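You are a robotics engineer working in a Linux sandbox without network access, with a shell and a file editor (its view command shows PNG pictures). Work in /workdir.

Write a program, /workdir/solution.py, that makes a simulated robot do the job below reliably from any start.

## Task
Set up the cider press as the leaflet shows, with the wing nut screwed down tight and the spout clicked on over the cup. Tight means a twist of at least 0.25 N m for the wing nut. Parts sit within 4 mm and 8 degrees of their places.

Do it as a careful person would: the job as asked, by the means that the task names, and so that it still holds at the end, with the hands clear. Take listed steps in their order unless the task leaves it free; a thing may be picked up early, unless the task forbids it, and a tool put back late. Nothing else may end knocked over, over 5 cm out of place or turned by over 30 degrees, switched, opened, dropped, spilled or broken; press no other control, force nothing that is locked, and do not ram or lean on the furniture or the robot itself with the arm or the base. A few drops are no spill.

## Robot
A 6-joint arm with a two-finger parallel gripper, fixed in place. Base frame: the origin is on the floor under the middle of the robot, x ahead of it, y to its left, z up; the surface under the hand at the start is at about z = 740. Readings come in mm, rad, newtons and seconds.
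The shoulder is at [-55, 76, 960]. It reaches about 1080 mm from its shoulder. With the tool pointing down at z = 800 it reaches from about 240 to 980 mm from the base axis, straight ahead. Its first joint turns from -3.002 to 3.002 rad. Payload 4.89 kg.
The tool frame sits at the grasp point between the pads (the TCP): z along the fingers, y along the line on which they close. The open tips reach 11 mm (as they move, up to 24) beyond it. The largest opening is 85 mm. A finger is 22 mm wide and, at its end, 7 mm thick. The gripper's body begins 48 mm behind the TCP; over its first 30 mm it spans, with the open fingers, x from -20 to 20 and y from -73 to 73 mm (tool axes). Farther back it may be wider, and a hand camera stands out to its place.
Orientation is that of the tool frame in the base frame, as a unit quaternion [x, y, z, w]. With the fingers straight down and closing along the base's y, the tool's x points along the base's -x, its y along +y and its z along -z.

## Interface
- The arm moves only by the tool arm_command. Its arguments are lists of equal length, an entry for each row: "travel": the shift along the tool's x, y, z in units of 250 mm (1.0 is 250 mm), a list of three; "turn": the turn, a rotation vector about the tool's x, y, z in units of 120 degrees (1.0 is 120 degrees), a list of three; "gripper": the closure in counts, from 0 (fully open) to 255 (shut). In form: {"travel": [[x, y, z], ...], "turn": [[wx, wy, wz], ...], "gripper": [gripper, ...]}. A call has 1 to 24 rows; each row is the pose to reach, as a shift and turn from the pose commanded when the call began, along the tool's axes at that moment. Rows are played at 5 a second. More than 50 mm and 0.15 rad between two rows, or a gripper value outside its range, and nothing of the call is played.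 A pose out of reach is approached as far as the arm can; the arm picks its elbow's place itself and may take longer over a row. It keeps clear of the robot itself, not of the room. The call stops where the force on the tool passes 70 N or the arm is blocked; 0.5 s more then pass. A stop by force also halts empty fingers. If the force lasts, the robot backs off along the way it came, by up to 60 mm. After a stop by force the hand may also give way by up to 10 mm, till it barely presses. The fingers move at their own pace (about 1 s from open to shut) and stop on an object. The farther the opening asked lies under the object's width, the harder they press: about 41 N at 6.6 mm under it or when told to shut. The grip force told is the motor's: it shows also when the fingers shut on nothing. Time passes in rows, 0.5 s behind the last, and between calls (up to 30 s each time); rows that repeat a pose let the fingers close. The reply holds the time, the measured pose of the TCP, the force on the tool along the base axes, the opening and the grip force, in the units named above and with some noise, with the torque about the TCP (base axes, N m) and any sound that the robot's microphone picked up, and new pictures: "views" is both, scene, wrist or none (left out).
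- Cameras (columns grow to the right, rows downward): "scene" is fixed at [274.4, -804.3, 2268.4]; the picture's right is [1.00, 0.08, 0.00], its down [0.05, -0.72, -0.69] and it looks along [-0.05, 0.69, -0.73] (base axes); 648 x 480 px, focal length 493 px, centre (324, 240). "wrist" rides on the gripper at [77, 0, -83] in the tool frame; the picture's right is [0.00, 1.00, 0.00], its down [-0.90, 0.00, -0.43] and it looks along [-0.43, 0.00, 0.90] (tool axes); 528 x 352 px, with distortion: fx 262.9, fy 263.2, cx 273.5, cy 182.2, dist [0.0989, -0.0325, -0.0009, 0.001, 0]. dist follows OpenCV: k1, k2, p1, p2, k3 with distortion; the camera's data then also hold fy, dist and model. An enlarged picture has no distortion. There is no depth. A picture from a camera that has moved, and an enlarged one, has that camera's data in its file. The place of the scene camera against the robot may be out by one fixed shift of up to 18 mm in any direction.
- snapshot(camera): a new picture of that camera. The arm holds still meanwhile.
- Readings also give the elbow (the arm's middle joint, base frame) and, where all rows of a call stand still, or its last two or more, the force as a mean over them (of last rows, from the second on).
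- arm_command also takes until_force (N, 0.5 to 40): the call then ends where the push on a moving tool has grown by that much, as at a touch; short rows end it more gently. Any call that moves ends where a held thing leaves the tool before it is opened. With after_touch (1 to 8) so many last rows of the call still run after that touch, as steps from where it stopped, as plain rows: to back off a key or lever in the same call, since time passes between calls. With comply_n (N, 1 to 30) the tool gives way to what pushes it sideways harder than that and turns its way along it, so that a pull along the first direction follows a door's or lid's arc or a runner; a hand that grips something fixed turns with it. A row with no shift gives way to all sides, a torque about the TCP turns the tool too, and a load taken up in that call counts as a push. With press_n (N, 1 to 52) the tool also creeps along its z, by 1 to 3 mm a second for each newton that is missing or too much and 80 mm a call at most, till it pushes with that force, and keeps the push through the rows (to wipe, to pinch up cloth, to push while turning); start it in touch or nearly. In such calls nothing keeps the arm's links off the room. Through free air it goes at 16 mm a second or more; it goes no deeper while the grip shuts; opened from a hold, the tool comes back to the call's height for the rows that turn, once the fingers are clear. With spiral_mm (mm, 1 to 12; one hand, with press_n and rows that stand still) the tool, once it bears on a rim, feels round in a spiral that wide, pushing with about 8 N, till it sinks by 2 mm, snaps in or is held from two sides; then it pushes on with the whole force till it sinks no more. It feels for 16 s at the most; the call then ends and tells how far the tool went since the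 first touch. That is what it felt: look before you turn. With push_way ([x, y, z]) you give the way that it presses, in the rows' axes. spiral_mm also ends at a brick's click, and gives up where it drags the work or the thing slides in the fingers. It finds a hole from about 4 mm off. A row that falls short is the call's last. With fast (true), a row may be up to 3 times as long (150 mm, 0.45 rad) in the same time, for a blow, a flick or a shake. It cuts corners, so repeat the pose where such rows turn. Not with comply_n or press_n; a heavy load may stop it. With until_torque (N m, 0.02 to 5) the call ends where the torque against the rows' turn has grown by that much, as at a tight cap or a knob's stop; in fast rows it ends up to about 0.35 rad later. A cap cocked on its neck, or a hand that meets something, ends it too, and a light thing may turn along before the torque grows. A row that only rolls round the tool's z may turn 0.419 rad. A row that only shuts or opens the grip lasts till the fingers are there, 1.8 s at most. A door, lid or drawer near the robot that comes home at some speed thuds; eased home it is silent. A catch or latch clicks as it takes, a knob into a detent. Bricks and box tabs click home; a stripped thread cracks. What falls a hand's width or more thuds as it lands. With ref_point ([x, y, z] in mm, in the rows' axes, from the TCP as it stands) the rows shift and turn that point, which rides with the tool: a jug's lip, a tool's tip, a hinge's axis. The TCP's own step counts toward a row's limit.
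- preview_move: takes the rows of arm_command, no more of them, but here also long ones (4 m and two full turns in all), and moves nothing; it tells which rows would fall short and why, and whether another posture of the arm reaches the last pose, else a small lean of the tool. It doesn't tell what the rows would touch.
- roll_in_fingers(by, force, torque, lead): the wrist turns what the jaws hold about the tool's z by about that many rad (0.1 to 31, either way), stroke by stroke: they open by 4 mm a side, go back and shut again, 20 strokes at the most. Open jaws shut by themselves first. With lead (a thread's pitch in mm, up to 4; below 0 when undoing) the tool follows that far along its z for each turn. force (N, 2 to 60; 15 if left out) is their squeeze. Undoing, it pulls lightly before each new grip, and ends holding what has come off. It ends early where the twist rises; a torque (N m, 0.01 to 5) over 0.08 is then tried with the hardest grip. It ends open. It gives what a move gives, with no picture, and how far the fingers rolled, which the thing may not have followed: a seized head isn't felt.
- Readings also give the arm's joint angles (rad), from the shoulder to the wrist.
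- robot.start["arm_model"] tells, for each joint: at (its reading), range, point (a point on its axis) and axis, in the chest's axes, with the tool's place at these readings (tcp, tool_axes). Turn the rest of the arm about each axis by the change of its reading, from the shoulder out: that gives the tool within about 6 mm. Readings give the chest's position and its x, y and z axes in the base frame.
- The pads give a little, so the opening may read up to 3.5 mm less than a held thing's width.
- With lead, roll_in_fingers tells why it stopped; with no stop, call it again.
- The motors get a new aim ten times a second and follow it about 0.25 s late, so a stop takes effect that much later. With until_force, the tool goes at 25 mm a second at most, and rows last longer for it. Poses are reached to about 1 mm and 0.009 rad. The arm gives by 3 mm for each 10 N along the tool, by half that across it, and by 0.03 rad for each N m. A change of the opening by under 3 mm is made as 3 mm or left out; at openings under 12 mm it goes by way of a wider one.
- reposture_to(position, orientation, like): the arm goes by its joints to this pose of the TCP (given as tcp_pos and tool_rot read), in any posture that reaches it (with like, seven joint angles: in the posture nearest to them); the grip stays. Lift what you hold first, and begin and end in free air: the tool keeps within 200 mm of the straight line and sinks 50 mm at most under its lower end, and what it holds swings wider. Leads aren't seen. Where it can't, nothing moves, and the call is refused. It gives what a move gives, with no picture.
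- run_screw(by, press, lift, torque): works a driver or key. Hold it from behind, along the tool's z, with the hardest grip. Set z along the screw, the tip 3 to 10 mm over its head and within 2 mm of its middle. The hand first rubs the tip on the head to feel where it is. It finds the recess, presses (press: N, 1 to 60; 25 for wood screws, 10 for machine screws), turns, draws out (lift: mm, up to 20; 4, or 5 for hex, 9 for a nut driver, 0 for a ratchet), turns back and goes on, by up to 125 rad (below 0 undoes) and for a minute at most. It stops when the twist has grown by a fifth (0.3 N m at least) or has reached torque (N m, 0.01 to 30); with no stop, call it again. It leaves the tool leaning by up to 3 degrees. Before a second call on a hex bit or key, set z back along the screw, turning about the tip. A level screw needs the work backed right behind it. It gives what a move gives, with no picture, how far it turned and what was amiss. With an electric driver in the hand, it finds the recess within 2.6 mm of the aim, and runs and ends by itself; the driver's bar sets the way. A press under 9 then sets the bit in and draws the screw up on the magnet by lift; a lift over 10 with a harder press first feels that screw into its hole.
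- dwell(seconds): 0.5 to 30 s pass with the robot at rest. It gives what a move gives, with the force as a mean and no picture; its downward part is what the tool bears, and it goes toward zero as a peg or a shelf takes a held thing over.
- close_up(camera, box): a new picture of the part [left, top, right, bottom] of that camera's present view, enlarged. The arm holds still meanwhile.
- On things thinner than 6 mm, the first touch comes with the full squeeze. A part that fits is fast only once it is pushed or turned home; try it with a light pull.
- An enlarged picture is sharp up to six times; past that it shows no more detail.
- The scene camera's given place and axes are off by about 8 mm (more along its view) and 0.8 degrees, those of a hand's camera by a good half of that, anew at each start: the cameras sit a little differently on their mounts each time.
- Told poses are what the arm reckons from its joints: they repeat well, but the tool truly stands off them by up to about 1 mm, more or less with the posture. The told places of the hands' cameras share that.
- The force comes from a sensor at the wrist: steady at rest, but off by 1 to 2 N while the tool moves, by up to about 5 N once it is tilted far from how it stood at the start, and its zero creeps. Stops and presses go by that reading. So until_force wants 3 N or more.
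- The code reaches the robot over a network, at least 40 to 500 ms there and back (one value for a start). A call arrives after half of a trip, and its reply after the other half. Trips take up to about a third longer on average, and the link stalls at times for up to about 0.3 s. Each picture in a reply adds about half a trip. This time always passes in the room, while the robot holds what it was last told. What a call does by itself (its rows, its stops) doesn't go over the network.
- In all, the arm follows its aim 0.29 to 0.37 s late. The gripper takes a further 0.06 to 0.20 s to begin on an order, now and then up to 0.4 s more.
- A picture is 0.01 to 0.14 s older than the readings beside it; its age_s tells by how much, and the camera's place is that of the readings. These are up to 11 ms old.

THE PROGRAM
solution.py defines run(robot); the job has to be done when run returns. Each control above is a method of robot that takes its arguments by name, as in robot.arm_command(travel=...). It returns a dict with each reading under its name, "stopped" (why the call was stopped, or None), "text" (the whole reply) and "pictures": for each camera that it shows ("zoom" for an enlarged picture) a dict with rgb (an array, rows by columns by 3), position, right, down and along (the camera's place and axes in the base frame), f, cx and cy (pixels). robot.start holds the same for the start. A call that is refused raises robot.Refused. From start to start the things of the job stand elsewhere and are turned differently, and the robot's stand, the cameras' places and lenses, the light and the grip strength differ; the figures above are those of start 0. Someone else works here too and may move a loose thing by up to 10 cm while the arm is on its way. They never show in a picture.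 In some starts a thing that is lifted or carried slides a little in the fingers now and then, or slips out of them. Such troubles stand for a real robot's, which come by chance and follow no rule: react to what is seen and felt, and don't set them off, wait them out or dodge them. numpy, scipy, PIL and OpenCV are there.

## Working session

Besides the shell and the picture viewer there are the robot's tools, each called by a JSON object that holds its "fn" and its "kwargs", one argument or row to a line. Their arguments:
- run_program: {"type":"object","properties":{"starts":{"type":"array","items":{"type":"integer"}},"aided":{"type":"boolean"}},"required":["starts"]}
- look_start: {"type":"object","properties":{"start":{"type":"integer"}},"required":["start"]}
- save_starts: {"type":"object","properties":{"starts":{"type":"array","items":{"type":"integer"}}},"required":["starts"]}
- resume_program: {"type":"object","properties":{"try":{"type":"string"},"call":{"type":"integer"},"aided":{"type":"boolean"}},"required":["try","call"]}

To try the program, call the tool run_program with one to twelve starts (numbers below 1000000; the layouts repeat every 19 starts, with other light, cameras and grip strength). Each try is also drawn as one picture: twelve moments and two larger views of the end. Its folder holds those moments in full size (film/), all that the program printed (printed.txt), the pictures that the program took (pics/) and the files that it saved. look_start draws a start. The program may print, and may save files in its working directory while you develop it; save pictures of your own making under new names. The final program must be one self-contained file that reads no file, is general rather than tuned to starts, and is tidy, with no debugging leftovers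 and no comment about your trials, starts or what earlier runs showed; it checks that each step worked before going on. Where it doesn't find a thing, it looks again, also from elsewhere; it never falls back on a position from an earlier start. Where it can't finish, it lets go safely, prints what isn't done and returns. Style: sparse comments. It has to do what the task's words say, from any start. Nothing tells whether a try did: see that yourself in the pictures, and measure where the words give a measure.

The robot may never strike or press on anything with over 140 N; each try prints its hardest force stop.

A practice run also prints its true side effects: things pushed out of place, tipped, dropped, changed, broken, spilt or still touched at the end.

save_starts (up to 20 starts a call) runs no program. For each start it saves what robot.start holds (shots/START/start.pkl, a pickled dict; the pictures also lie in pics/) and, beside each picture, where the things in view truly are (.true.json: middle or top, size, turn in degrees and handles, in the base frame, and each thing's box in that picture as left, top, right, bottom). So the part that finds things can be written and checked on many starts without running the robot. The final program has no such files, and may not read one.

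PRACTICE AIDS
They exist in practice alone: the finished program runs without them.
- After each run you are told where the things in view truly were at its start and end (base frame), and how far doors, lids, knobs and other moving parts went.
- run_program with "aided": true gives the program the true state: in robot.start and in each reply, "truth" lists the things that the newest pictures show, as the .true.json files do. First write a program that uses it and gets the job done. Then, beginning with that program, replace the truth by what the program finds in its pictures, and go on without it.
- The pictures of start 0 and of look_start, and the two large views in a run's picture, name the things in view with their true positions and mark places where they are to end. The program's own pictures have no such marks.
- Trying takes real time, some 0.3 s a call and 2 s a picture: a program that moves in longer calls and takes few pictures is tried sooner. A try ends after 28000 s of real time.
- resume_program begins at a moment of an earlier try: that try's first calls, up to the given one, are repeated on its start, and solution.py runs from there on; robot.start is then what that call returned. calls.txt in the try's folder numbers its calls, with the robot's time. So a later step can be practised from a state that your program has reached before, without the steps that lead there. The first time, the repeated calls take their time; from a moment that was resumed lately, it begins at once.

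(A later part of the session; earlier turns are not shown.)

{"fn": "run_program", "kwargs": {
  "starts": [2,3,4,5,6,7]
}}

```text
start 2: the program ran to its end; ended at 1104 s after 487 calls; force stops 0; side effects: none; picture: runs/018_start2/film.png
truly, at the start (base frame, mm): cider press stand middle [649.0, 352.0, 852.0], turned -45.0 degrees; drain plate middle [456.0, 449.0, 756.0], turned -45.0 degrees; apple pulp basket middle [447.0, 617.0, 783.0], turned -45.0 degrees; half board middle [853.0, 264.0, 760.0], turned -45.0 degrees; half board middle [949.0, 167.0, 760.0], turned -45.0 degrees; press block middle [725.0, 198.0, 757.0], turned 45.0 degrees; press block middle [759.0, 164.0, 757.0], turned 45.0 degrees; press block middle [968.0, 38.0, 751.0], turned 33.0 degrees; press block middle [835.0, 115.0, 757.0], turned 56.0 degrees; pressure plate middle [907.0, 80.0, 756.0], turned -45.0 degrees; cider cup middle [564.0, 529.0, 766.0], turned -45.0 degrees; wing nut middle [815.0, -56.0, 756.0], turned -160.0 degrees; juice spout middle [370.0, 553.0, 758.0], turned 132.0 degrees
truly, at the end (base frame, mm): cider press stand middle [649.0, 352.0, 852.0], turned -45.0 degrees; drain plate middle [674.0, 377.0, 818.0], turned -71.0 degrees; apple pulp basket middle [674.0, 377.0, 849.0], turned -45.0 degrees; half board middle [695.0, 398.0, 885.0], turned -45.0 degrees; half board middle [652.0, 355.0, 885.0], turned 135.0 degrees; press block middle [691.0, 393.0, 916.0], turned -45.0 degrees; press block middle [657.0, 394.0, 902.0], turned 44.0 degrees; press block middle [656.0, 360.0, 916.0], turned -46.0 degrees; press block middle [691.0, 360.0, 902.0], turned -135.0 degrees; pressure plate middle [674.0, 377.0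, 937.0], turned -122.0 degrees; cider cup middle [587.0, 289.0, 774.0], turned -60.0 degrees; wing nut middle [673.0, 376.0, 961.0], turned -24.0 degrees; juice spout middle [603.0, 307.0, 816.0], turned -45.0 degrees; painted tray middle [448.0, 540.0, 747.0], turned -45.0 degrees; painted tray middle [836.0, 151.0, 747.0], turned -45.0 degrees; cider press leaflet middle [906.0, 583.0, 873.0], turned -52.0 degrees
1 [-0.02 -0.   -0.42] [ 1.4 -0.7  0.4] [0.37 0.95 0.4 ] 73.6 False
[418 p84] twist 56.0 0.57 [-0.02 -0.1  -0.5 ] [-3.2  0.   0.1] [-0.15 -0.11  0.56] 73.6 False
[421 p85] nut [-0.66 -0.4   0.35] 0.39 0.82
[426 p86] seated wing nut [-0.19 -0.29  0.68] [ 0.41 -0.94  0.02] 0.79 0.48
[426 p86] CHECKPOINT s10
[427 p86] plan cup -0.19
[429 p87] refit cup 0.68 0.74 0.67 1.61 [-1.09 -1.19  0.69]
[429 p87] plan cup -0.2
[431 p88] refit cup 0.79 0.79 0.29 0.8 [-0.1   0.08 -0.94]
[431 p88] refit cup 0.74 0.74 0.33 0.85 [ 0.04 -0.03  0.07]
[436 p88] gripped 53.5 33.8 [-0.2 -0.2  1.8] [0.3  0.1  0.55]
[437 p88] lifted 53.5 33.6 [-0.1  0.1 -0.5] [-0.02 -0.03 -0.03]
[439 p89] held [0.41 0.4  0.31] [-0.21 -0.02 -0.02] [0.74 0.74 0.74]
[440 p90] stand [-0.25  0.96 -0.23] 0.11 0.62
[440 p90] off [ 0.61  0.93 -0.33] [0.1  0.09 0.11]
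[442 p90] lower 5.9 [0.43 0.15 5.83] [ 0.1  0.9 -1. ] False
[443 p90] lower 3 [0.53 0.15 3.63] [-0.2  0.7 -1.4] False
[444 p90] lower -3 [0.63 0.25 0.83] [-1.4  1.2 -0.5] True
[449 p91] seated cup [1.27 0.25 1.06] [ 0.14 -0.18 -0.  ] 0.72 0.52
[449 p91] CHECKPOINT s11
[450 p91] plan spout 1.44
[452 p92] refit spout 0.7 0.77 7.06 0.88 [ 0.25 -0.91  0.23]
[452 p92] plan spout 1.43
[454 p93] refit spout 0.75 0.77 2.78 -0.06 [ 0.73  0.43 -1.71]
[454 p93] refit spout 0.7 0.71 3.22 -0.51 [-0.28 -0.18  0.58]
[459 p93] gripped 28.0 37.8 [ 0.1 -0.3  1.4] [ 0.46 -0.42  0.17]
[460 p93] lifted 28.0 37.9 [1.  0.4 0.1] [-0.05  0.1  -0.01]
[463 p94] held [-0.    0.19  0.35] [ 0.52 -0.07 -0.24] [0.78 0.78 0.78]
[464 p95] stand [ 0.63  0.71 -0.12] -0.12 0.47
[464 p95] off [0.31 0.46 0.36] [-0.35 -0.33 -0.63]
[466 p95] lower 16.4 [-0.17  0.08 16.84] [ 0.  -0.7 -0.3] False
[467 p95] lower 5.4 [0.13 0.28 5.64] [ 0.  -0.2 -0.2] False
[468 p95] lower 4 [0.13 0.28 3.94] [ 0.6 -0.1 -0.7] False
[469 p95] lower -3 [0.83 0.68 0.54] [1.  0.3 1.2] True
[471 p95] back [-1.4 -0.4  0.2]
[472 p95] back [-3.1 -3.1  0.4]
[474 p95] push [ 0.87  0.61 -0.26] [-0.6 -0.2  1.9] False
[475 p95] push [ 0.77  0.51 -0.36] [-0.6 -0.3  4.6] False
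[476 p95] push [ 0.77  0.51 -0.46] [-0.9 -0.4  7.1] False
[477 p95] push [ 0.87  0.51 -0.56] [-1.6 -0.7  9.1] False
[478 p95] push [ 1.17  0.41 -0.66] [-2.1 -1.  11.5] False
[479 p95] push [ 1.17  0.41 -0.66] [-2.2 -0.8 11.2] False
[480 p95] push [ 1.17  0.41 -0.76] [-2.6 -1.1 13.2] False
[481 p95] push [ 0.77  0.41 -1.56] [-3.7 -0.9 13.9] True
[487 p96] seated spout [-0.03  0.18  1.35] [-1.13  2.41 -0.07] 0.76 0.49
[487 p96] CHECKPOINT s12
ALL DONE

start 3: the program ran to its end; ended at 270 s after 159 calls; force stops 0; side effects: buffet top is still touched; picture: runs/018_start3/film.png
truly, at the start (base frame, mm): cider press stand middle [755.0, 246.0, 852.0], turned -45.0 degrees; drain plate middle [562.0, 343.0, 756.0], turned -45.0 degrees; apple pulp basket middle [553.0, 511.0, 783.0], turned -45.0 degrees; half board middle [959.0, 158.0, 760.0], turned -45.0 degrees; half board middle [1055.0, 61.0, 760.0], turned -45.0 degrees; press block middle [832.0, 92.0, 757.0], turned 45.0 degrees; press block middle [865.0, 58.0, 757.0], turned 45.0 degrees; press block middle [899.0, 24.0, 757.0], turned 45.0 degrees; press block middle [933.0, -10.0, 757.0], turned 45.0 degrees; pressure plate middle [1013.0, -26.0, 756.0], turned -45.0 degrees; cider cup middle [670.0, 423.0, 766.0], turned -45.0 degrees; wing nut middle [899.0, -127.0, 757.0], turned -11.0 degrees; juice spout middle [435.0, 473.0, 758.0], turned 145.0 degrees; painted tray middle [554.0, 434.0, 747.0], turned -45.0 degrees
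truly, at the end (base frame, mm): cider press stand middle [755.0, 246.0, 852.0], turned -45.0 degrees; drain plate middle [780.0, 270.0, 818.0], turned -62.0 degrees; apple pulp basket middle [780.0, 271.0, 849.0], turned -45.0 degrees; half board middle [802.0, 292.0, 885.0], turned -45.0 degrees; half board middle [1050.0, 117.0, 768.0], turned -40.0 degrees; press block middle [832.0, 92.0, 757.0], turned 45.0 degrees; press block middle [865.0, 58.0, 757.0], turned 45.0 degrees; press block middle [899.0, 24.0, 757.0], turned 45.0 degrees; press block middle [933.0, -10.0, 757.0], turned 45.0 degrees; pressure plate middle [1013.0, -26.0, 756.0], turned -45.0 degrees; cider cup middle [670.0, 423.0, 766.0], turned -45.0 degrees; wing nut middle [899.0, -127.0, 757.0], turned -11.0 degrees; juice spout middle [435.0, 473.0, 758.0], turned 145.0 degrees; coffee jug middle [478.0, 903.0, 975.0], turned 45.0 degrees; painted tray middle [554.0, 434.0, 747.0], turned -45.0 degrees; right buffet top drawer middle [300.0, 1008.0, 776.0], slid to 0.0 (shut 0.0, open 290.0)
truly, parts that move: right buffet top drawer slides from 0 (shut) to 290 (open) mm: 0 at the start, 0 to 0 on the way, 0 at the end
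held [-0.15 -2.27  1.82] [ 1.95 -0.5  -0.49] [0.47 0.48 0.48]
[60 p19] stand [ 0.01  0.99 -0.  ] -0.41 0.51
[60 p19] off [-3.14  1.51  1.9 ] [0.98 1.9  0.82]
[62 p20] held [-0.05 -0.13  0.07] [ 0.14 -0.01  0.06] [0.48 0.48 0.48]
[63 p21] stand [ 0.04  0.81 -0.04] -0.46 0.48
[63 p21] off [-0.18 -0.01 -0.35] [-0.07  0.18  0.06]
[65 p21] lower 155.4 [  0.47   0.07 155.3 ] [0.4 0.1 0. ] False
[66 p21] lower 144.4 [  0.17  -0.03 144.  ] [0.3 0.  0.1] False
[68 p21] lower 4 [ 0.17 -0.63  4.1 ] [0.7 0.  0.4] False
[69 p21] lower -3 [-0.23  0.17  1.4 ] [-0.5  0.   2.5] True
[74 p22] seated basket [-0.06  0.18  0.02] [0.24 0.09 0.18] 0.68 0.58
[74 p22] CHECKPOINT s2
[75 p22] plan half board 0.63
[78 p23] refit half board 0.71 0.77 0.95 1.84 [-0.48 -0.19  0.27]
[78 p23] plan half board 0.45
[80 p24] refit half board 0.79 0.81 0.58 1.11 [-0.51  0.   -1.14]
[80 p24] refit half board 0.76 0.78 0.57 1.21 [ 0.03 -0.01  0.15]
[85 p24] gripped 17.8 23.8 [-0.6 -0.4  0.5] [-0.45 -0.06 -0.5 ]
[86 p24] lifted 17.8 23.2 [-0.6  0.  -0.7] [ 0.   -0.08  0.  ]
[88 p25] held [-2.01  0.33  1.6 ] [ 0.39 -4.46  0.04] [0.71 0.71 0.71]
[89 p26] stand [-0.14 -0.36 -0.25] 0.25 0.59
[89 p26] off [ 0.67 -0.54  2.12] [-3.42 -2.82  0.1 ]
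[91 p27] held [-0.1  -0.12  0.1 ] [ 0.01 -0.17  0.01] [0.7  0.69 0.7 ]
[92 p28] stand [ 0.02  0.01 -0.14] 0.21 0.6
[92 p28] off [ 0.31 -0.16  0.44] [-0.07 -0.3   0.19]
[94 p28] lower 18.2 [ 0.13  0.01 17.32] [0.1 0.8 0. ] False
[95 p28] lower 7.2 [ 0.33 -0.29  7.22] [-0.3  0.2  0.3] False
[96 p28] lower 4 [ 0.33 -0.29  4.12] [0.  0.  0.2] False
[97 p28] lower -3 [ 0.23 -0.09  1.12] [-0.5  0.2  1.4] True
[102 p29] seated half board [ 0.3  -0.06  1.16] [ 0.44 -0.28  0.28] 0.76 0.57
[102 p29] CHECKPOINT s3
[103 p29] plan half board 1.12
[105 p30] refit pressure plate 0.77 0.78 0.11 0.95 [-0.46  0.01  0.47]
[105 p30] refit half board 0.77 0.8 0.84 1.36 [-0.59 -0.47  0.15]
[105 p30] plan half board 1.07
[107 p31] refit half board 0.81 0.84 0.46 0.67 [-0.22  0.12  0.01]
[107 p31] refit half board 0.79 0.8 0.46 0.88 [ 0.04 -0.03  0.18]
[112 p31] gripped 17.8 23.6 [-0.5 -0.1  0.4] [ 0.46 -0.03  0.44]
[113 p31] lifted 17.8 23.6 [-0.4  0.1 -0.9] [-0.02 -0.06 -0.04]
[114 p31] SLIP half board [334.57  37.44 230.57] stopped in row 4: the held thing left the tool; the commanded pose is now the measured one
[117 p31] CHECKPOINT slip117
[154 p50] found half board [-546.68    8.09   14.1 ] 0.41
[155 p50] plan half board 0.51
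TROUBLE the arm could not get to where it had to be

start 4: the program ran to its end; ended at 845 s after 444 calls; force stops 0; side effects: none; picture: runs/018_start4/film.png
truly, at the start (base frame, mm): cider press stand middle [614.0, 317.0, 852.0], turned -45.0 degrees; drain plate middle [404.0, 413.0, 756.0], turned -41.0 degrees; apple pulp basket middle [385.0, 580.0, 783.0], turned -41.0 degrees; half board middle [818.0, 228.0, 760.0], turned -45.0 degrees; half board middle [914.0, 132.0, 760.0], turned -45.0 degrees; press block middle [689.0, 175.0, 757.0], turned -137.0 degrees; press block middle [703.0, 106.0, 757.0], turned -120.0 degrees; press block middle [817.0, -8.0, 757.0], turned 103.0 degrees; press block middle [792.0, 61.0, 757.0], turned 45.0 degrees; pressure plate middle [872.0, 45.0, 756.0], turned -45.0 degrees; cider cup middle [491.0, 504.0, 766.0], turned -41.0 degrees; wing nut middle [713.0, -34.0, 754.0], turned 4.0 degrees; painted tray middle [390.0, 503.0, 747.0], turned -41.0 degrees; painted tray middle [801.0, 115.0, 747.0], turned -45.0 degrees
truly, at the end (base frame, mm): cider press stand middle [614.0, 317.0, 852.0], turned -45.0 degrees; drain plate middle [638.0, 341.0, 818.0], turned -57.0 degrees; apple pulp basket middle [638.0, 341.0, 849.0], turned -45.0 degrees; half board middle [659.0, 362.0, 885.0], turned -45.0 degrees; half board middle [616.0, 319.0, 885.0], turned 135.0 degrees; press block middle [621.0, 323.0, 916.0], turned -45.0 degrees; press block middle [655.0, 357.0, 916.0], turned 135.0 degrees; press block middle [655.0, 323.0, 902.0], turned -135.0 degrees; press block middle [621.0, 358.0, 902.0], turned 45.0 degrees; pressure plate middle [638.0, 341.0, 937.0], turned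 45.0 degrees; cider cup middle [550.0, 253.0, 774.0], turned -72.0 degrees; wing nut middle [638.0, 341.0, 961.0], turned -11.0 degrees; juice spout middle [568.0, 271.0, 816.0], turned -45.0 degrees; painted tray middle [801.0, 115.0, 747.0], turned -45.0 degrees; painted tray middle [390.0, 503.0, 747.0], turned -41.0 degrees; cider press leaflet middle [877.0, 527.0, 873.0], turned -38.0 degrees
1. ] [0.04 0.33 0.28] 73.5 False
[373 p73] twist 24.0 0.38 [ 0.02 -0.22  0.39] [1.4 0.2 2.1] [0.02 0.22 0.37] 73.5 False
[374 p73] twist 28.0 0.45 [ 0.03 -0.22  0.31] [-1.6 -0.6  3.9] [-0.02 -0.17  0.44] 73.5 False
[377 p74] nut [ 0.31 -0.19 -0.2 ] 0.05 0.88
[382 p75] seated wing nut [ 0.03  0.19 -0.18] [0.13 0.02 0.11] 0.88 0.66
[382 p75] CHECKPOINT s10
[383 p75] plan cup -0.2
[385 p76] refit cup 0.76 0.78 0.8 0.88 [-0.04  0.36  0.02]
[385 p76] plan cup -0.2
[387 p77] refit cup 0.88 0.88 0.15 0.19 [ 0.16 -0.11 -0.16]
[387 p77] refit cup 0.8 0.8 0.16 0.18 [-0.03  0.02  0.01]
[392 p77] gripped 54.2 23.5 [ 0.2 -0.1  0.3] [-0.    0.24 -0.56]
[393 p77] lifted 54.2 23.8 [-0.2 -0.1 -1.4] [ 0.03 -0.02 -0.01]
[395 p78] held [ 0.15 -0.03 -0.07] [-0.12 -0.03 -0.31] [0.81 0.8  0.8 ]
[396 p79] stand [ 0.43 -0.11 -0.57] 0.07 0.67
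[396 p79] off [ 0.3   0.07 -0.37] [-0.22 -0.01 -0.48]
[398 p79] lower 5.9 [-0.39  0.07  5.97] [0.1 0.2 0. ] False
[399 p79] lower 3 [-0.09  0.07  2.97] [-0.3  0.1  0.2] False
[400 p79] lower -3 [0.01 0.17 0.37] [-0.2  0.7  1. ] True
[405 p80] seated cup [-0.18 -0.14  0.64] [ 0.14 -0.08  0.  ] 0.8 0.73
[405 p80] CHECKPOINT s11
[406 p80] plan spout 0.08
[409 p81] refit spout 0.63 0.71 3.24 0.54 [ 0.05 -0.76  0.12]
[409 p81] plan spout -0.12
[411 p82] refit spout 0.82 0.87 2.15 -0.66 [ 0.31  0.57 -0.87]
[411 p82] refit spout 0.72 0.75 2.11 -0.78 [0.01 0.38 0.36]
[416 p82] gripped 27.9 24.1 [ 0.1 -0.3 -0.2] [-0.01 -0.29 -0.15]
[417 p82] lifted 27.9 23.2 [-0.1 -0.3 -1.1] [ 0.06 -0.02 -0.01]
[420 p83] held [-0.04 -0.07  0.14] [-0.16 -1.51  0.3 ] [0.84 0.84 0.83]
[421 p84] stand [ 0.28 -0.31 -0.82] 0.0 0.63
[421 p84] off [-0.11 -0.07 -0.33] [-1.04  1.26  0.6 ]
[423 p84] lower 16.4 [ 0.26 -0.18 16.03] [-0.4 -0.1  0.2] False
[424 p84] lower 5.4 [-0.04 -0.28  5.33] [-0.2  0.   0. ] False
[425 p84] lower 4 [ 0.16 -0.08  3.63] [-0.1  0.1  0. ] False
[426 p84] lower -3 [-0.04 -0.18 -0.17] [-0.1  0.   0.9] True
[428 p84] back [-0.4 -0.3 -0.1]
[429 p84] back [-0.6 -0.1 -0.3]
[430 p84] back [-0.3 -0.1 -0.4]
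[431 p84] back [ 0.1 -0.2 -0.3]
[432 p84] back [-1.8 -2.7  0.4]
[434 p84] push [ 0.37 -0.55 -0.29] [-0.4 -0.6  1.8] False
[435 p84] push [ 0.37 -0.55 -0.29] [-0.5 -0.8  4.5] False
[436 p84] push [ 0.37 -0.65 -0.29] [-1.2 -1.1  6.7] False
[437 p84] push [ 0.37 -0.65 -0.39] [-2.1 -1.5  9.3] False
[438 p84] push [-0.43 -0.55 -0.49] [-4.8 -1.2 11.6] True
[444 p85] seated spout [-0.44 -0.52  0.57] [ 1.54 -1.52  0.26] 0.79 0.59
[444 p85] CHECKPOINT s12
ALL DONE

start 5: the program ran to its end; ended at 824 s after 446 calls; force stops 0; side effects: none; picture: runs/018_start5/film.png
truly, at the start (base frame, mm): cider press stand middle [684.0, 175.0, 852.0], turned -45.0 degrees; drain plate middle [471.0, 254.0, 756.0], turned -45.0 degrees; apple pulp basket middle [463.0, 422.0, 783.0], turned -45.0 degrees; half board middle [888.0, 87.0, 760.0], turned -45.0 degrees; half board middle [985.0, -9.0, 760.0], turned -45.0 degrees; press block middle [761.0, 21.0, 757.0], turned 45.0 degrees; press block middle [795.0, -13.0, 757.0], turned 45.0 degrees; press block middle [904.0, -239.0, 751.0], turned -136.0 degrees; press block middle [893.0, -13.0, 757.0], turned 131.0 degrees; pressure plate middle [943.0, -97.0, 756.0], turned -45.0 degrees; cider cup middle [585.0, 364.0, 766.0], turned 117.0 degrees; wing nut middle [989.0, -153.0, 754.0], turned 48.0 degrees; juice spout middle [359.0, 327.0, 758.0], turned -92.0 degrees; painted tray middle [463.0, 345.0, 747.0], turned -45.0 degrees; painted tray middle [872.0, -26.0, 747.0], turned -45.0 degrees
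truly, at the end (base frame, mm): cider press stand middle [684.0, 176.0, 852.0], turned -45.0 degrees; drain plate middle [709.0, 199.0, 818.0], turned -74.0 degrees; apple pulp basket middle [709.0, 199.0, 849.0], turned -45.0 degrees; half board middle [730.0, 221.0, 885.0], turned -45.0 degrees; half board middle [686.0, 178.0, 885.0], turned 135.0 degrees; press block middle [692.0, 216.0, 902.0], turned 45.0 degrees; press block middle [726.0, 182.0, 902.0], turned 45.0 degrees; press block middle [726.0, 216.0, 916.0], turned -45.0 degrees; press block middle [692.0, 182.0, 916.0], turned -45.0 degrees; pressure plate middle [709.0, 199.0, 937.0], turned 45.0 degrees; cider cup middle [621.0, 112.0, 774.0], turned 102.0 degrees; wing nut middle [709.0, 200.0, 961.0], turned 152.0 degrees; juice spout middle [639.0, 130.0, 816.0], turned -45.0 degrees; painted tray middle [463.0, 345.0, 747.0], turned -45.0 degrees; painted tray middle [872.0, -26.0, 747.0], turned -45.0 degrees; cider press leaflet middle [896.0, 434.0, 873.0], turned -50.0 degrees
  1.4] [0.03 0.36 0.37] 73.5 False
[377 p71] twist 28.0 0.42 [-0.16  0.12  0.05] [ 2.6 -0.9 -1. ] [0.13 0.09 0.4 ] 73.5 False
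[378 p71] twist 32.0 0.48 [-0.16  0.12  0.07] [ 0.  -0.8 -0.1] [0.3  0.53 0.47] 73.5 False
[381 p72] nut [ 0.14  0.35 -0.31] 0.13 0.88
[386 p73] seated wing nut [ 0.01  0.52 -0.62] [ 0.28 -0.22 -0.03] 0.89 0.6
[386 p73] CHECKPOINT s10
[387 p73] plan cup -0.2
[389 p74] refit cup 0.75 0.77 0.52 0.85 [ 0.08 -0.3  -0.11]
[389 p74] plan cup -0.2
[391 p75] refit cup 0.87 0.87 0.14 0.07 [ 0.2   0.36 -0.26]
[391 p75] refit cup 0.77 0.77 0.18 0.17 [-0.04 -0.07  0.08]
[396 p75] gripped 53.9 37.0 [-0.2 -0.1  0.6] [0.36 0.44 0.26]
[397 p75] lifted 53.9 36.9 [ 0.1 -0.3 -1.8] [ 0.04 -0.01 -0.02]
[399 p76] held [0.45 0.17 0.62] [ 0.12 -0.04  0.12] [0.77 0.77 0.77]
[400 p77] stand [-0.07  0.68 -0.69] -0.02 0.64
[400 p77] off [0.14 0.33 0.16] [ 0.18  0.12 -0.01]
[402 p77] lower 5.9 [-0.03 -0.2   5.84] [-0.4  0.   0.3] False
[403 p77] lower 3 [-0.03 -0.2   2.94] [-0.5  0.   0.4] False
[404 p77] lower -3 [ 0.37 -0.4   0.14] [-0.5  0.1  1.4] True
[409 p78] seated cup [-0.19 -0.46  0.85] [ 0.05 -0.17 -0.  ] 0.8 0.67
[409 p78] CHECKPOINT s11
[410 p78] plan spout -0.12
[412 p79] refit spout 0.7 0.79 2.97 0.34 [ 0.4   0.18 -0.01]
[412 p79] plan spout -0.19
[414 p80] refit spout 0.79 0.85 2.24 -0.69 [-0.36  0.43 -0.56]
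[414 p80] refit spout 0.7 0.75 2.35 -0.83 [-0.46 -0.02  0.5 ]
[419 p80] gripped 27.9 38.7 [ 0.4 -0.4 -0.2] [-0.02  0.6  -0.11]
[420 p80] lifted 27.9 39.0 [ 0.  -0.2 -1.8] [ 0.04 -0.02 -0.03]
[422 p81] held [-0.25  0.29  0.28] [-0.34  0.75 -0.32] [0.82 0.82 0.82]
[423 p82] stand [ 0.1   0.06 -0.48] 0.04 0.61
[423 p82] off [ 0.63 -0.2   0.02] [ 0.35 -0.87 -0.31]
[425 p82] lower 16.4 [ 0.47  0.35 16.34] [-0.9  0.2  0.5] False
[426 p82] lower 5.4 [0.07 0.45 5.54] [-0.7  0.2  0.3] False
[427 p82] lower 4 [-0.13  0.25  4.54] [-0.6  0.3  0.2] False
[428 p82] lower -3 [ 0.47  0.15 -1.16] [-1.4  0.2  4.7] False
[430 p82] back [0.  0.  0.4]
[431 p82] back [ 0.1 -0.6 -1.2]
[432 p82] back [ 0.1 -0.9 -1.4]
[433 p82] back [-0.5 -0.9 -0.9]
[434 p82] back [-2.  -3.4 -0.6]
[436 p82] push [0.78 0.06 1.74] [-0.9 -1.3  0.6] False
[437 p82] push [ 0.68 -0.04  1.74] [-1.2 -1.   3.6] False
[438 p82] push [ 0.68 -0.04  1.64] [-2.2 -0.8  5.4] False
[439 p82] push [ 0.68 -0.04  1.64] [-2.6 -0.9  8. ] False
[440 p82] push [-0.12 -0.04  1.24] [-4.5 -0.9 10.2] True
[446 p83] seated spout [-0.62 -0.18  0.25] [ 1.46 -1.38  0.14] 0.78 0.57
[446 p83] CHECKPOINT s12
ALL DONE

start 6: the program ran to its end; ended at 927 s after 458 calls; force stops 0; side effects: none; picture: runs/018_start6/film.png
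truly, at the start (base frame, mm): cider press stand middle [614.0, 175.0, 852.0], turned -45.0 degrees; drain plate middle [421.0, 272.0, 756.0], turned -45.0 degrees; apple pulp basket middle [412.0, 441.0, 783.0], turned -45.0 degrees; half board middle [818.0, 87.0, 760.0], turned -45.0 degrees; half board middle [914.0, -10.0, 760.0], turned -45.0 degrees; press block middle [690.0, 21.0, 757.0], turned 45.0 degrees; press block middle [724.0, -13.0, 757.0], turned 45.0 degrees; press block middle [744.0, -91.0, 757.0], turned -133.0 degrees; press block middle [997.0, -72.0, 751.0], turned -126.0 degrees; pressure plate middle [872.0, -97.0, 756.0], turned -45.0 degrees; cider cup middle [529.0, 352.0, 766.0], turned -45.0 degrees; wing nut middle [757.0, -198.0, 754.0], turned -28.0 degrees; painted tray middle [801.0, -26.0, 747.0], turned -45.0 degrees; painted tray middle [412.0, 363.0, 747.0], turned -45.0 degrees
truly, at the end (base frame, mm): cider press stand middle [564.0, 131.0, 852.0], turned -45.0 degrees; drain plate middle [589.0, 155.0, 818.0], turned -98.0 degrees; apple pulp basket middle [589.0, 155.0, 849.0], turned -45.0 degrees; half board middle [610.0, 177.0, 885.0], turned -44.0 degrees; half board middle [568.0, 134.0, 885.0], turned 135.0 degrees; press block middle [606.0, 172.0, 916.0], turned 135.0 degrees; press block middle [572.0, 172.0, 902.0], turned 45.0 degrees; press block middle [606.0, 138.0, 902.0], turned -135.0 degrees; press block middle [573.0, 138.0, 916.0], turned -44.0 degrees; pressure plate middle [589.0, 155.0, 937.0], turned 45.0 degrees; cider cup middle [502.0, 67.0, 774.0], turned -75.0 degrees; wing nut middle [588.0, 155.0, 961.0], turned -16.0 degrees; juice spout middle [519.0, 85.0, 816.0], turned -45.0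 degrees; painted tray middle [412.0, 363.0, 747.0], turned -45.0 degrees; painted tray middle [801.0, -26.0, 747.0], turned -45.0 degrees
3] twist 36.0 0.53 [-0.59 -0.03 -0.42] [-4.7 -1.2 -0.1] [-0.08 -0.07  0.53] 73.6 False
[389 p84] nut [-1.09  0.35  0.61] 0.31 0.8
[394 p85] seated wing nut [-0.87  0.1   0.75] [ 0.45 -1.27 -0.59] 0.75 0.48
[394 p85] CHECKPOINT s10
[395 p85] plan cup -0.19
[397 p86] refit cup 0.63 0.7 0.5 2.19 [-0.02 -0.49  0.41]
[397 p86] plan cup -0.2
[399 p87] refit cup 0.8 0.8 0.18 1.37 [-0.3   0.18 -1.09]
[399 p87] refit cup 0.71 0.71 0.25 1.36 [ 0.05 -0.03  0.07]
[404 p87] gripped 54.4 25.2 [-0.8  1.2  1.1] [-0.13  0.31  0.44]
[405 p87] lifted 54.4 25.1 [-0.4  1.  -1.6] [-0.15 -0.05 -0.02]
[407 p88] held [-0.1   0.35  0.7 ] [0.09 0.02 0.02] [0.72 0.73 0.73]
[408 p89] stand [ 0.25  0.84 -0.12] 0.07 0.63
[408 p89] off [ 0.63 -0.06 -0.18] [ 0.08  0.04 -0.1 ]
[410 p89] lower 5.9 [0.44 0.02 5.88] [-0.9 -0.1  1.3] False
[411 p89] lower 3 [ 0.64 -0.28  3.48] [-0.4  0.1  0.7] False
[412 p89] lower -3 [0.44 0.02 0.68] [ 0.1 -0.4  1.6] True
[417 p90] seated cup [ 0.28 -0.13  1.1 ] [ 0.13 -0.33 -0.  ] 0.68 0.49
[417 p90] CHECKPOINT s11
[418 p90] plan spout -0.01
[421 p91] refit spout 0.59 0.67 3.8 1.59 [-0.49  0.67 -0.13]
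[421 p91] plan spout -0.19
[423 p92] refit spout 0.74 0.76 1.46 1.1 [-0.14  0.38 -0.97]
[423 p92] refit spout 0.67 0.7 1.89 0.7 [ 0.   -0.04 -0.06]
[428 p92] gripped 28.2 25.8 [-0.1  0.8  0. ] [ 0.39 -0.04  0.2 ]
[429 p92] lifted 28.2 26.1 [ 0.2  0.  -0.5] [ 0.    0.04 -0.02]
[432 p93] held [-0.39  0.4   0.51] [-0.15 -1.69 -0.15] [0.8  0.8  0.79]
[433 p94] stand [ 0.9   0.93 -0.33] 0.07 0.5
[433 p94] off [0.14 0.35 0.04] [-1.36  1.18 -0.01]
[435 p94] lower 16.4 [-0.07 -0.   16.46] [ 0.2 -0.4  0.2] False
[436 p94] lower 5.4 [-0.07  0.1   5.56] [0.4 0.1 0.1] False
[437 p94] lower 4 [-0.07 -0.    3.56] [0.  0.  0.1] False
[438 p94] lower -3 [0.13 0.1  1.66] [-0.4  0.2  0.8] True
[440 p94] back [ 0.7  2.  -1.5]
[441 p94] back [-1.8  0.8 -0.9]
[442 p94] back [-2.9 -0.1 -0.9]
[443 p94] back [-6.  -1.8  0.1]
[445 p94] push [-0.24 -0.19 -0.71] [-4.7 -0.8  1.7] False
[446 p94] push [-0.24 -0.29 -0.81] [-5.2 -0.7  4.3] False
[447 p94] push [-0.24 -0.29 -0.81] [-5.5 -1.   7.1] False
[448 p94] push [-0.24 -0.29 -0.81] [-5.6 -0.5  7.3] False
[449 p94] push [-0.24 -0.29 -0.91] [-6.4 -1.   9.9] False
[450 p94] push [-0.34 -0.39 -0.91] [-4.9  0.4 11.9] False
[451 p94] push [-0.14 -0.39 -1.01] [-7.6 -0.8 14.9] False
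[452 p94] push [-1.04 -0.69 -2.11] [-6.7  0.6 15.2] True
[458 p95] seated spout [-1.05 -0.5   2.01] [ 1.06 -1.34 -0.37] 0.74 0.36
[458 p95] CHECKPOINT s12
ALL DONE

start 7: the program ran to its end; ended at 817 s after 448 calls; force stops 0; side effects: none; picture: runs/018_start7/film.png
truly, at the start (base frame, mm): cider press stand middle [578.0, 281.0, 852.0], turned -45.0 degrees; drain plate middle [385.0, 378.0, 756.0], turned -45.0 degrees; apple pulp basket middle [377.0, 547.0, 783.0], turned -45.0 degrees; half board middle [782.0, 193.0, 760.0], turned -45.0 degrees; half board middle [845.0, 104.0, 760.0], turned 23.0 degrees; press block middle [655.0, 127.0, 757.0], turned 45.0 degrees; press block middle [689.0, 93.0, 757.0], turned 45.0 degrees; press block middle [723.0, 59.0, 757.0], turned 45.0 degrees; press block middle [647.0, -19.0, 751.0], turned -45.0 degrees; pressure plate middle [785.0, -33.0, 756.0], turned 135.0 degrees; cider cup middle [494.0, 458.0, 766.0], turned -45.0 degrees; wing nut middle [781.0, -139.0, 757.0], turned -63.0 degrees; juice spout middle [265.0, 435.0, 758.0], turned -11.0 degrees; painted tray middle [766.0, 80.0, 747.0], turned -45.0 degrees; painted tray middle [377.0, 469.0, 747.0], turned -45.0 degrees
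truly, at the end (base frame, mm): cider press stand middle [578.0, 281.0, 852.0], turned -45.0 degrees; drain plate middle [603.0, 306.0, 818.0], turned -28.0 degrees; apple pulp basket middle [604.0, 306.0, 849.0], turned -45.0 degrees; half board middle [625.0, 327.0, 885.0], turned -45.0 degrees; half board middle [582.0, 284.0, 885.0], turned 135.0 degrees; press block middle [621.0, 323.0, 916.0], turned -45.0 degrees; press block middle [587.0, 323.0, 902.0], turned 45.0 degrees; press block middle [620.0, 289.0, 902.0], turned -135.0 degrees; press block middle [586.0, 289.0, 916.0], turned 135.0 degrees; pressure plate middle [603.0, 306.0, 937.0], turned 60.0 degrees; cider cup middle [515.0, 219.0, 774.0], turned -89.0 degrees; wing nut middle [602.0, 305.0, 961.0], turned -1.0 degrees; juice spout middle [533.0, 236.0, 816.0], turned -45.0 degrees; painted tray middle [766.0, 80.0, 747.0], turned -45.0 degrees; painted tray middle [377.0, 469.0, 747.0], turned -45.0 degrees
4 -0.12 -0.2 ] [3.  0.1 0.6] [0.07 0.07 0.41] 73.5 False
[380 p75] twist 32.0 0.53 [ 0.04 -0.12 -0.18] [-2.4 -1.   3.2] [-0.05  0.2   0.51] 73.5 False
[383 p76] nut [-0.78 -0.68  0.3 ] 0.39 0.88
[388 p77] seated wing nut [-0.05  0.06  0.28] [ 0.5  -0.12 -0.17] 0.85 0.5
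[388 p77] CHECKPOINT s10
[389 p77] plan cup -0.2
[391 p78] refit cup 0.75 0.77 0.85 0.99 [-0.39 -0.89  0.45]
[391 p78] plan cup -0.2
[393 p79] refit cup 0.89 0.88 0.2 0.54 [-0.25 -0.35  0.22]
[393 p79] refit cup 0.76 0.76 0.24 0.49 [ 0.04  0.06 -0.03]
[398 p79] gripped 54.0 35.6 [-0.1  0.   1.7] [-0.14 -0.1   0.41]
[399 p79] lifted 54.0 35.5 [-0.4 -0.5 -0.2] [ 0.07 -0.05 -0.03]
[401 p80] held [-0.26 -0.14  0.5 ] [ 0.16 -0.28  0.25] [0.75 0.76 0.75]
[402 p81] stand [-0.27 -0.14 -0.29] 0.12 0.64
[402 p81] off [-0.17 -0.24  0.09] [-0.07  0.29  0.39]
[404 p81] lower 5.9 [-0.24  0.1   6.01] [0.  0.1 0. ] False
[405 p81] lower 3 [-0.14 -0.1   2.61] [0.  0.  0.3] False
[406 p81] lower -3 [-0.14 -0.    0.11] [-0.2  0.4  1.2] True
[411 p82] seated cup [0.16 0.14 0.85] [ 0.19 -0.26 -0.  ] 0.79 0.66
[411 p82] CHECKPOINT s11
[412 p82] plan spout -0.14
[414 p83] refit spout 0.67 0.73 2.66 -0.72 [-1.57 -1.28 -0.04]
[414 p83] plan spout -0.2
[416 p84] refit spout 0.75 0.8 1.81 -0.12 [-0.04 -0.72  1.05]
[416 p84] refit spout 0.7 0.76 2.07 -0.3 [ 0.01  0.03 -0.05]
[421 p84] gripped 28.0 36.1 [0.  0.1 1.4] [-0.01 -0.08  0.17]
[422 p84] lifted 28.0 37.2 [-0.4  0.2  0.2] [-0.03 -0.06 -0.04]
[424 p85] held [ 0.32 -0.02  0.32] [-0.33  0.32 -0.13] [0.83 0.83 0.82]
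[425 p86] stand [-0.12 -0.18 -0.44] 0.03 0.55
[425 p86] off [0.39 0.07 0.2 ] [-0.13 -0.37 -0.17]
[427 p86] lower 16.4 [-0.14  0.05 16.39] [0.1 0.1 0.3] False
[428 p86] lower 5.4 [-0.04 -0.05  5.59] [-0.4  0.5  0.3] False
[429 p86] lower 4 [0.06 0.05 3.89] [-0.2  0.6  0.3] False
[430 p86] lower -3 [1.06 0.65 0.59] [1.4 2.9 0.3] True
[432 p86] back [-0.8 -1.4 -0.1]
[433 p86] back [-2.2 -1.6  0.1]
[435 p86] push [ 0.49  0.59 -0.41] [-0.6 -2.5  2.3] False
[436 p86] push [ 0.49  0.69 -0.41] [-1.4 -2.6  5. ] False
[437 p86] push [ 0.49  0.69 -0.41] [-1.1 -2.5  5.2] False
[438 p86] push [ 0.59  0.69 -0.51] [-2.  -2.8  7.4] False
[439 p86] push [ 0.79  0.39 -0.51] [-2.2 -1.   9.9] False
[440 p86] push [ 0.99  0.39 -0.51] [-2.5 -3.  12.2] False
[441 p86] push [ 1.19  0.59 -0.51] [-3.4 -3.  14.8] False
[442 p86] push [ 0.69  0.49 -1.51] [-2.6 -2.9 14.5] True
[448 p87] seated spout [-1.37 -1.19  0.98] [ 2.02 -1.12  0.71] 0.76 0.47
[448 p87] CHECKPOINT s12
ALL DONE
```

```bash
cd /workdir; for s in 2 4 5 6 7; do echo $s; grep "SLIP\|aside\|measured\|slipped\|touch on\|stopped" runs/018_start$s/printed.txt | cut -c1-200; done; tail -8 runs/018_start3/printed.txt | cut -c1-200;  tail -8 runs/018_start3/log.txt | cut -c1-200; grep -n "heard" runs/018_start3/log.txt | sed 's/|.*|//' | cut -c1-200; ls runs/018_start3/pics | grep png | tail -20 | tr '\n' ' '
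```

```text
2
[245 p61] SLIP pressure plate [375.71 -45.15  56.47] stopped in row 6: the held thing left the tool; the commanded pose is now the measured one
[293 p71] aside [-0.08  0.39 13.38] [0.4 0.  3.8]
4
5
6
7
[39 p14] aside [  0.02   0.09 150.92] [-0.2  0.  -0.2]
[107 p31] refit half board 0.79 0.8 0.46 0.88 [ 0.04 -0.03  0.18]
[112 p31] gripped 17.8 23.6 [-0.5 -0.1  0.4] [ 0.46 -0.03  0.44]
[113 p31] lifted 17.8 23.6 [-0.4  0.1 -0.9] [-0.02 -0.06 -0.04]
[114 p31] SLIP half board [334.57  37.44 230.57] stopped in row 4: the held thing left the tool; the commanded pose is now the measured one
[117 p31] CHECKPOINT slip117
[154 p50] found half board [-546.68    8.09   14.1 ] 0.41
[155 p50] plan half board 0.51
TROUBLE the arm could not get to where it had to be
[156] arm_command {}
   clock: 266.4 | tcp_pos: [421.0, 677.4, 1002.8] | tool_rot: [-0.383, 0.91, -0.059, -0.145] | force: [-1.4, 0.2, -0.1] | moment: [-0.04, -0.19, 0.04] | gripper_width: 85.0 | grip_force: 0.0 | joint a
[157] arm_command {}
   clock: 268.0 | tcp_pos: [418.4, 678.1, 910.1] | tool_rot: [-0.387, 0.909, -0.047, -0.146] | force: [-8.7, 0.3, 19.1] | mean force: [-7.89, 0.11, 18.1] | moment: [0.62, 0.36, 0.29] | gripper_width: 
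[158] arm_command {}
   clock: 269.2 | tcp_pos: [418.1, 678.3, 910.0] | tool_rot: [-0.387, 0.909, -0.048, -0.146] | force: [-15.3, -0.9, 34.5] | moment: [1.26, 0.74, 0.41] | gripper_width: 86.8 | grip_force: 1.8 | joint a
[159] arm_command {}
   clock: 270.2 | tcp_pos: [418.4, 678.3, 910.0] | tool_rot: [-0.389, 0.908, -0.05, -0.144] | force: [-21.9, -0.6, 49.8] | moment: [1.77, 1.26, 0.71] | gripper_width: 86.8 | grip_force: 2.0 | joint an
131_zoom.png 146_zoom.png 149_zoom.png 150_zoom.png 152_zoom.png 153_zoom.png 157_zoom.png 158_zoom.png 160_zoom.png 161_zoom.png 166_zoom.png 167_zoom.png 169_zoom.png 170_zoom.png 174_zoom.png 175_zoom.png 178_zoom.png 179_zoom.png 183_zoom.png 184_zoom.png 
```

View /workdir/runs/018_start3/film.png

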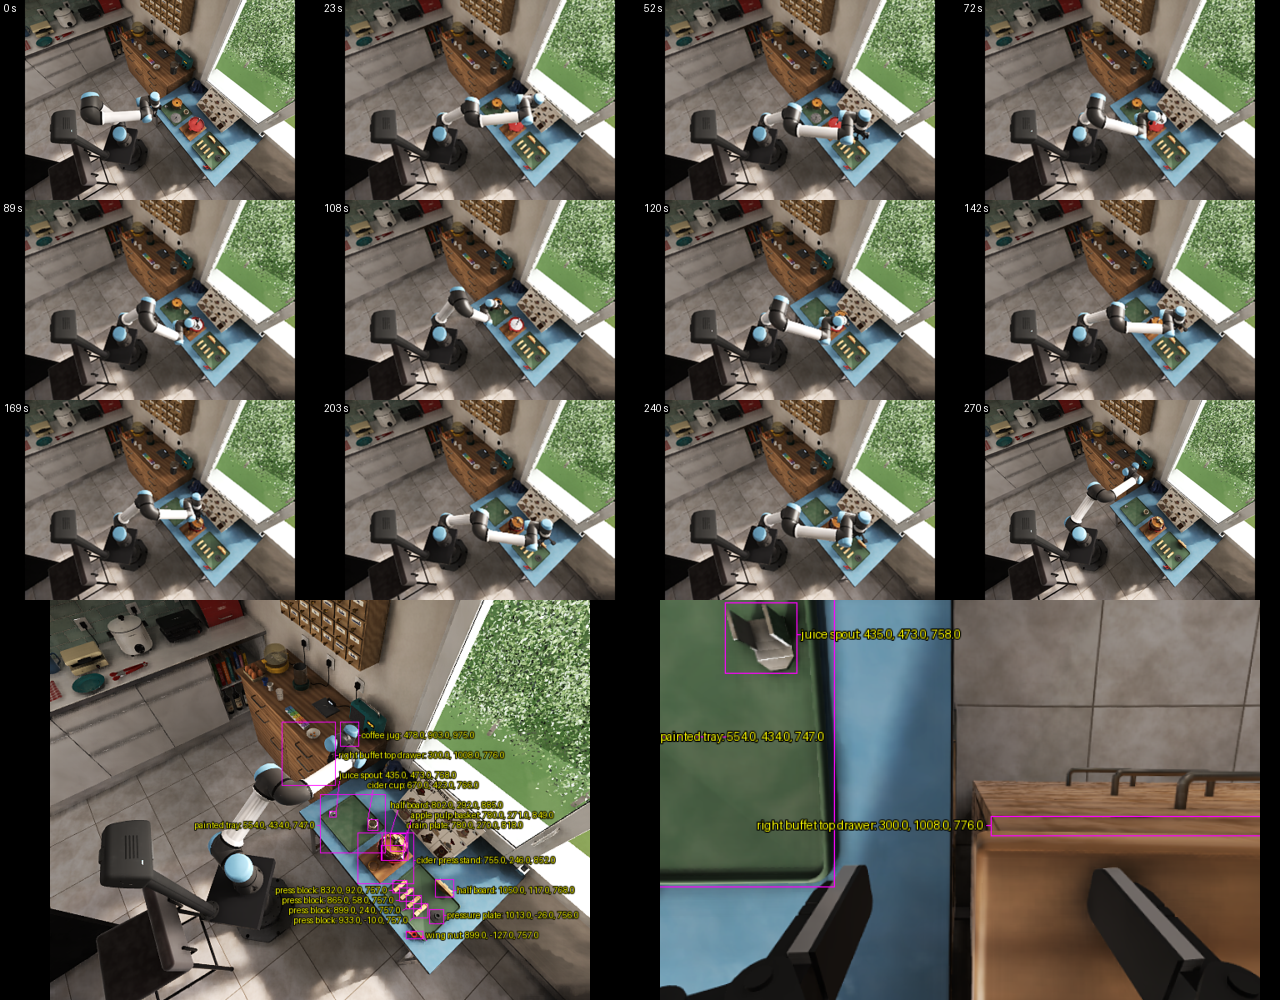

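```bash
cd /workdir; ls; ls src dev runs | head -100; wc -l src/*; cat solution.py
```

```text
dev
pics
runs
shots
solution.py
src
start0
dev:
__pycache__
cam.py
common.py
driver.py
hooks.py
lib0.py
measure.py
sheet.py

runs:
002_start0
003_start0
004_start0
005_start2
006_start0
007_start0
007_start1
007_start2
007_start3
007_start4
007_start5
007_start6
007_start7
007_start8
007_start9
008_start0
009_start0
010_start0
011_start0
012_start0
013_start1
014_start1
015_start1
016_start1
017_start0
017_start2
017_start3
018_start2
018_start3
018_start4
018_start5
018_start6
018_start7

src:
a_geom.py
b_parts.py
c_view.py
d_fit.py
e_arm.py
e_hand.py
f_job.py
  206 src/a_geom.py
   60 src/b_parts.py
  127 src/c_view.py
  162 src/d_fit.py
  179 src/e_arm.py
   48 src/e_hand.py
  593 src/f_job.py
 1375 total
exec(open('/workdir/dev/hooks.py').read())
def run(robot):
    job=Job(Spy(robot))
    try:
        job.calibrate(); job.survey(); save(job,'s0')
        for i,st in enumerate(STEPS):
            job.step(*st); save(job,'s%d'%(i+1))
        print('ALL DONE')
    except Trouble as e: print('TROUBLE',e)
    finally: flush()
```

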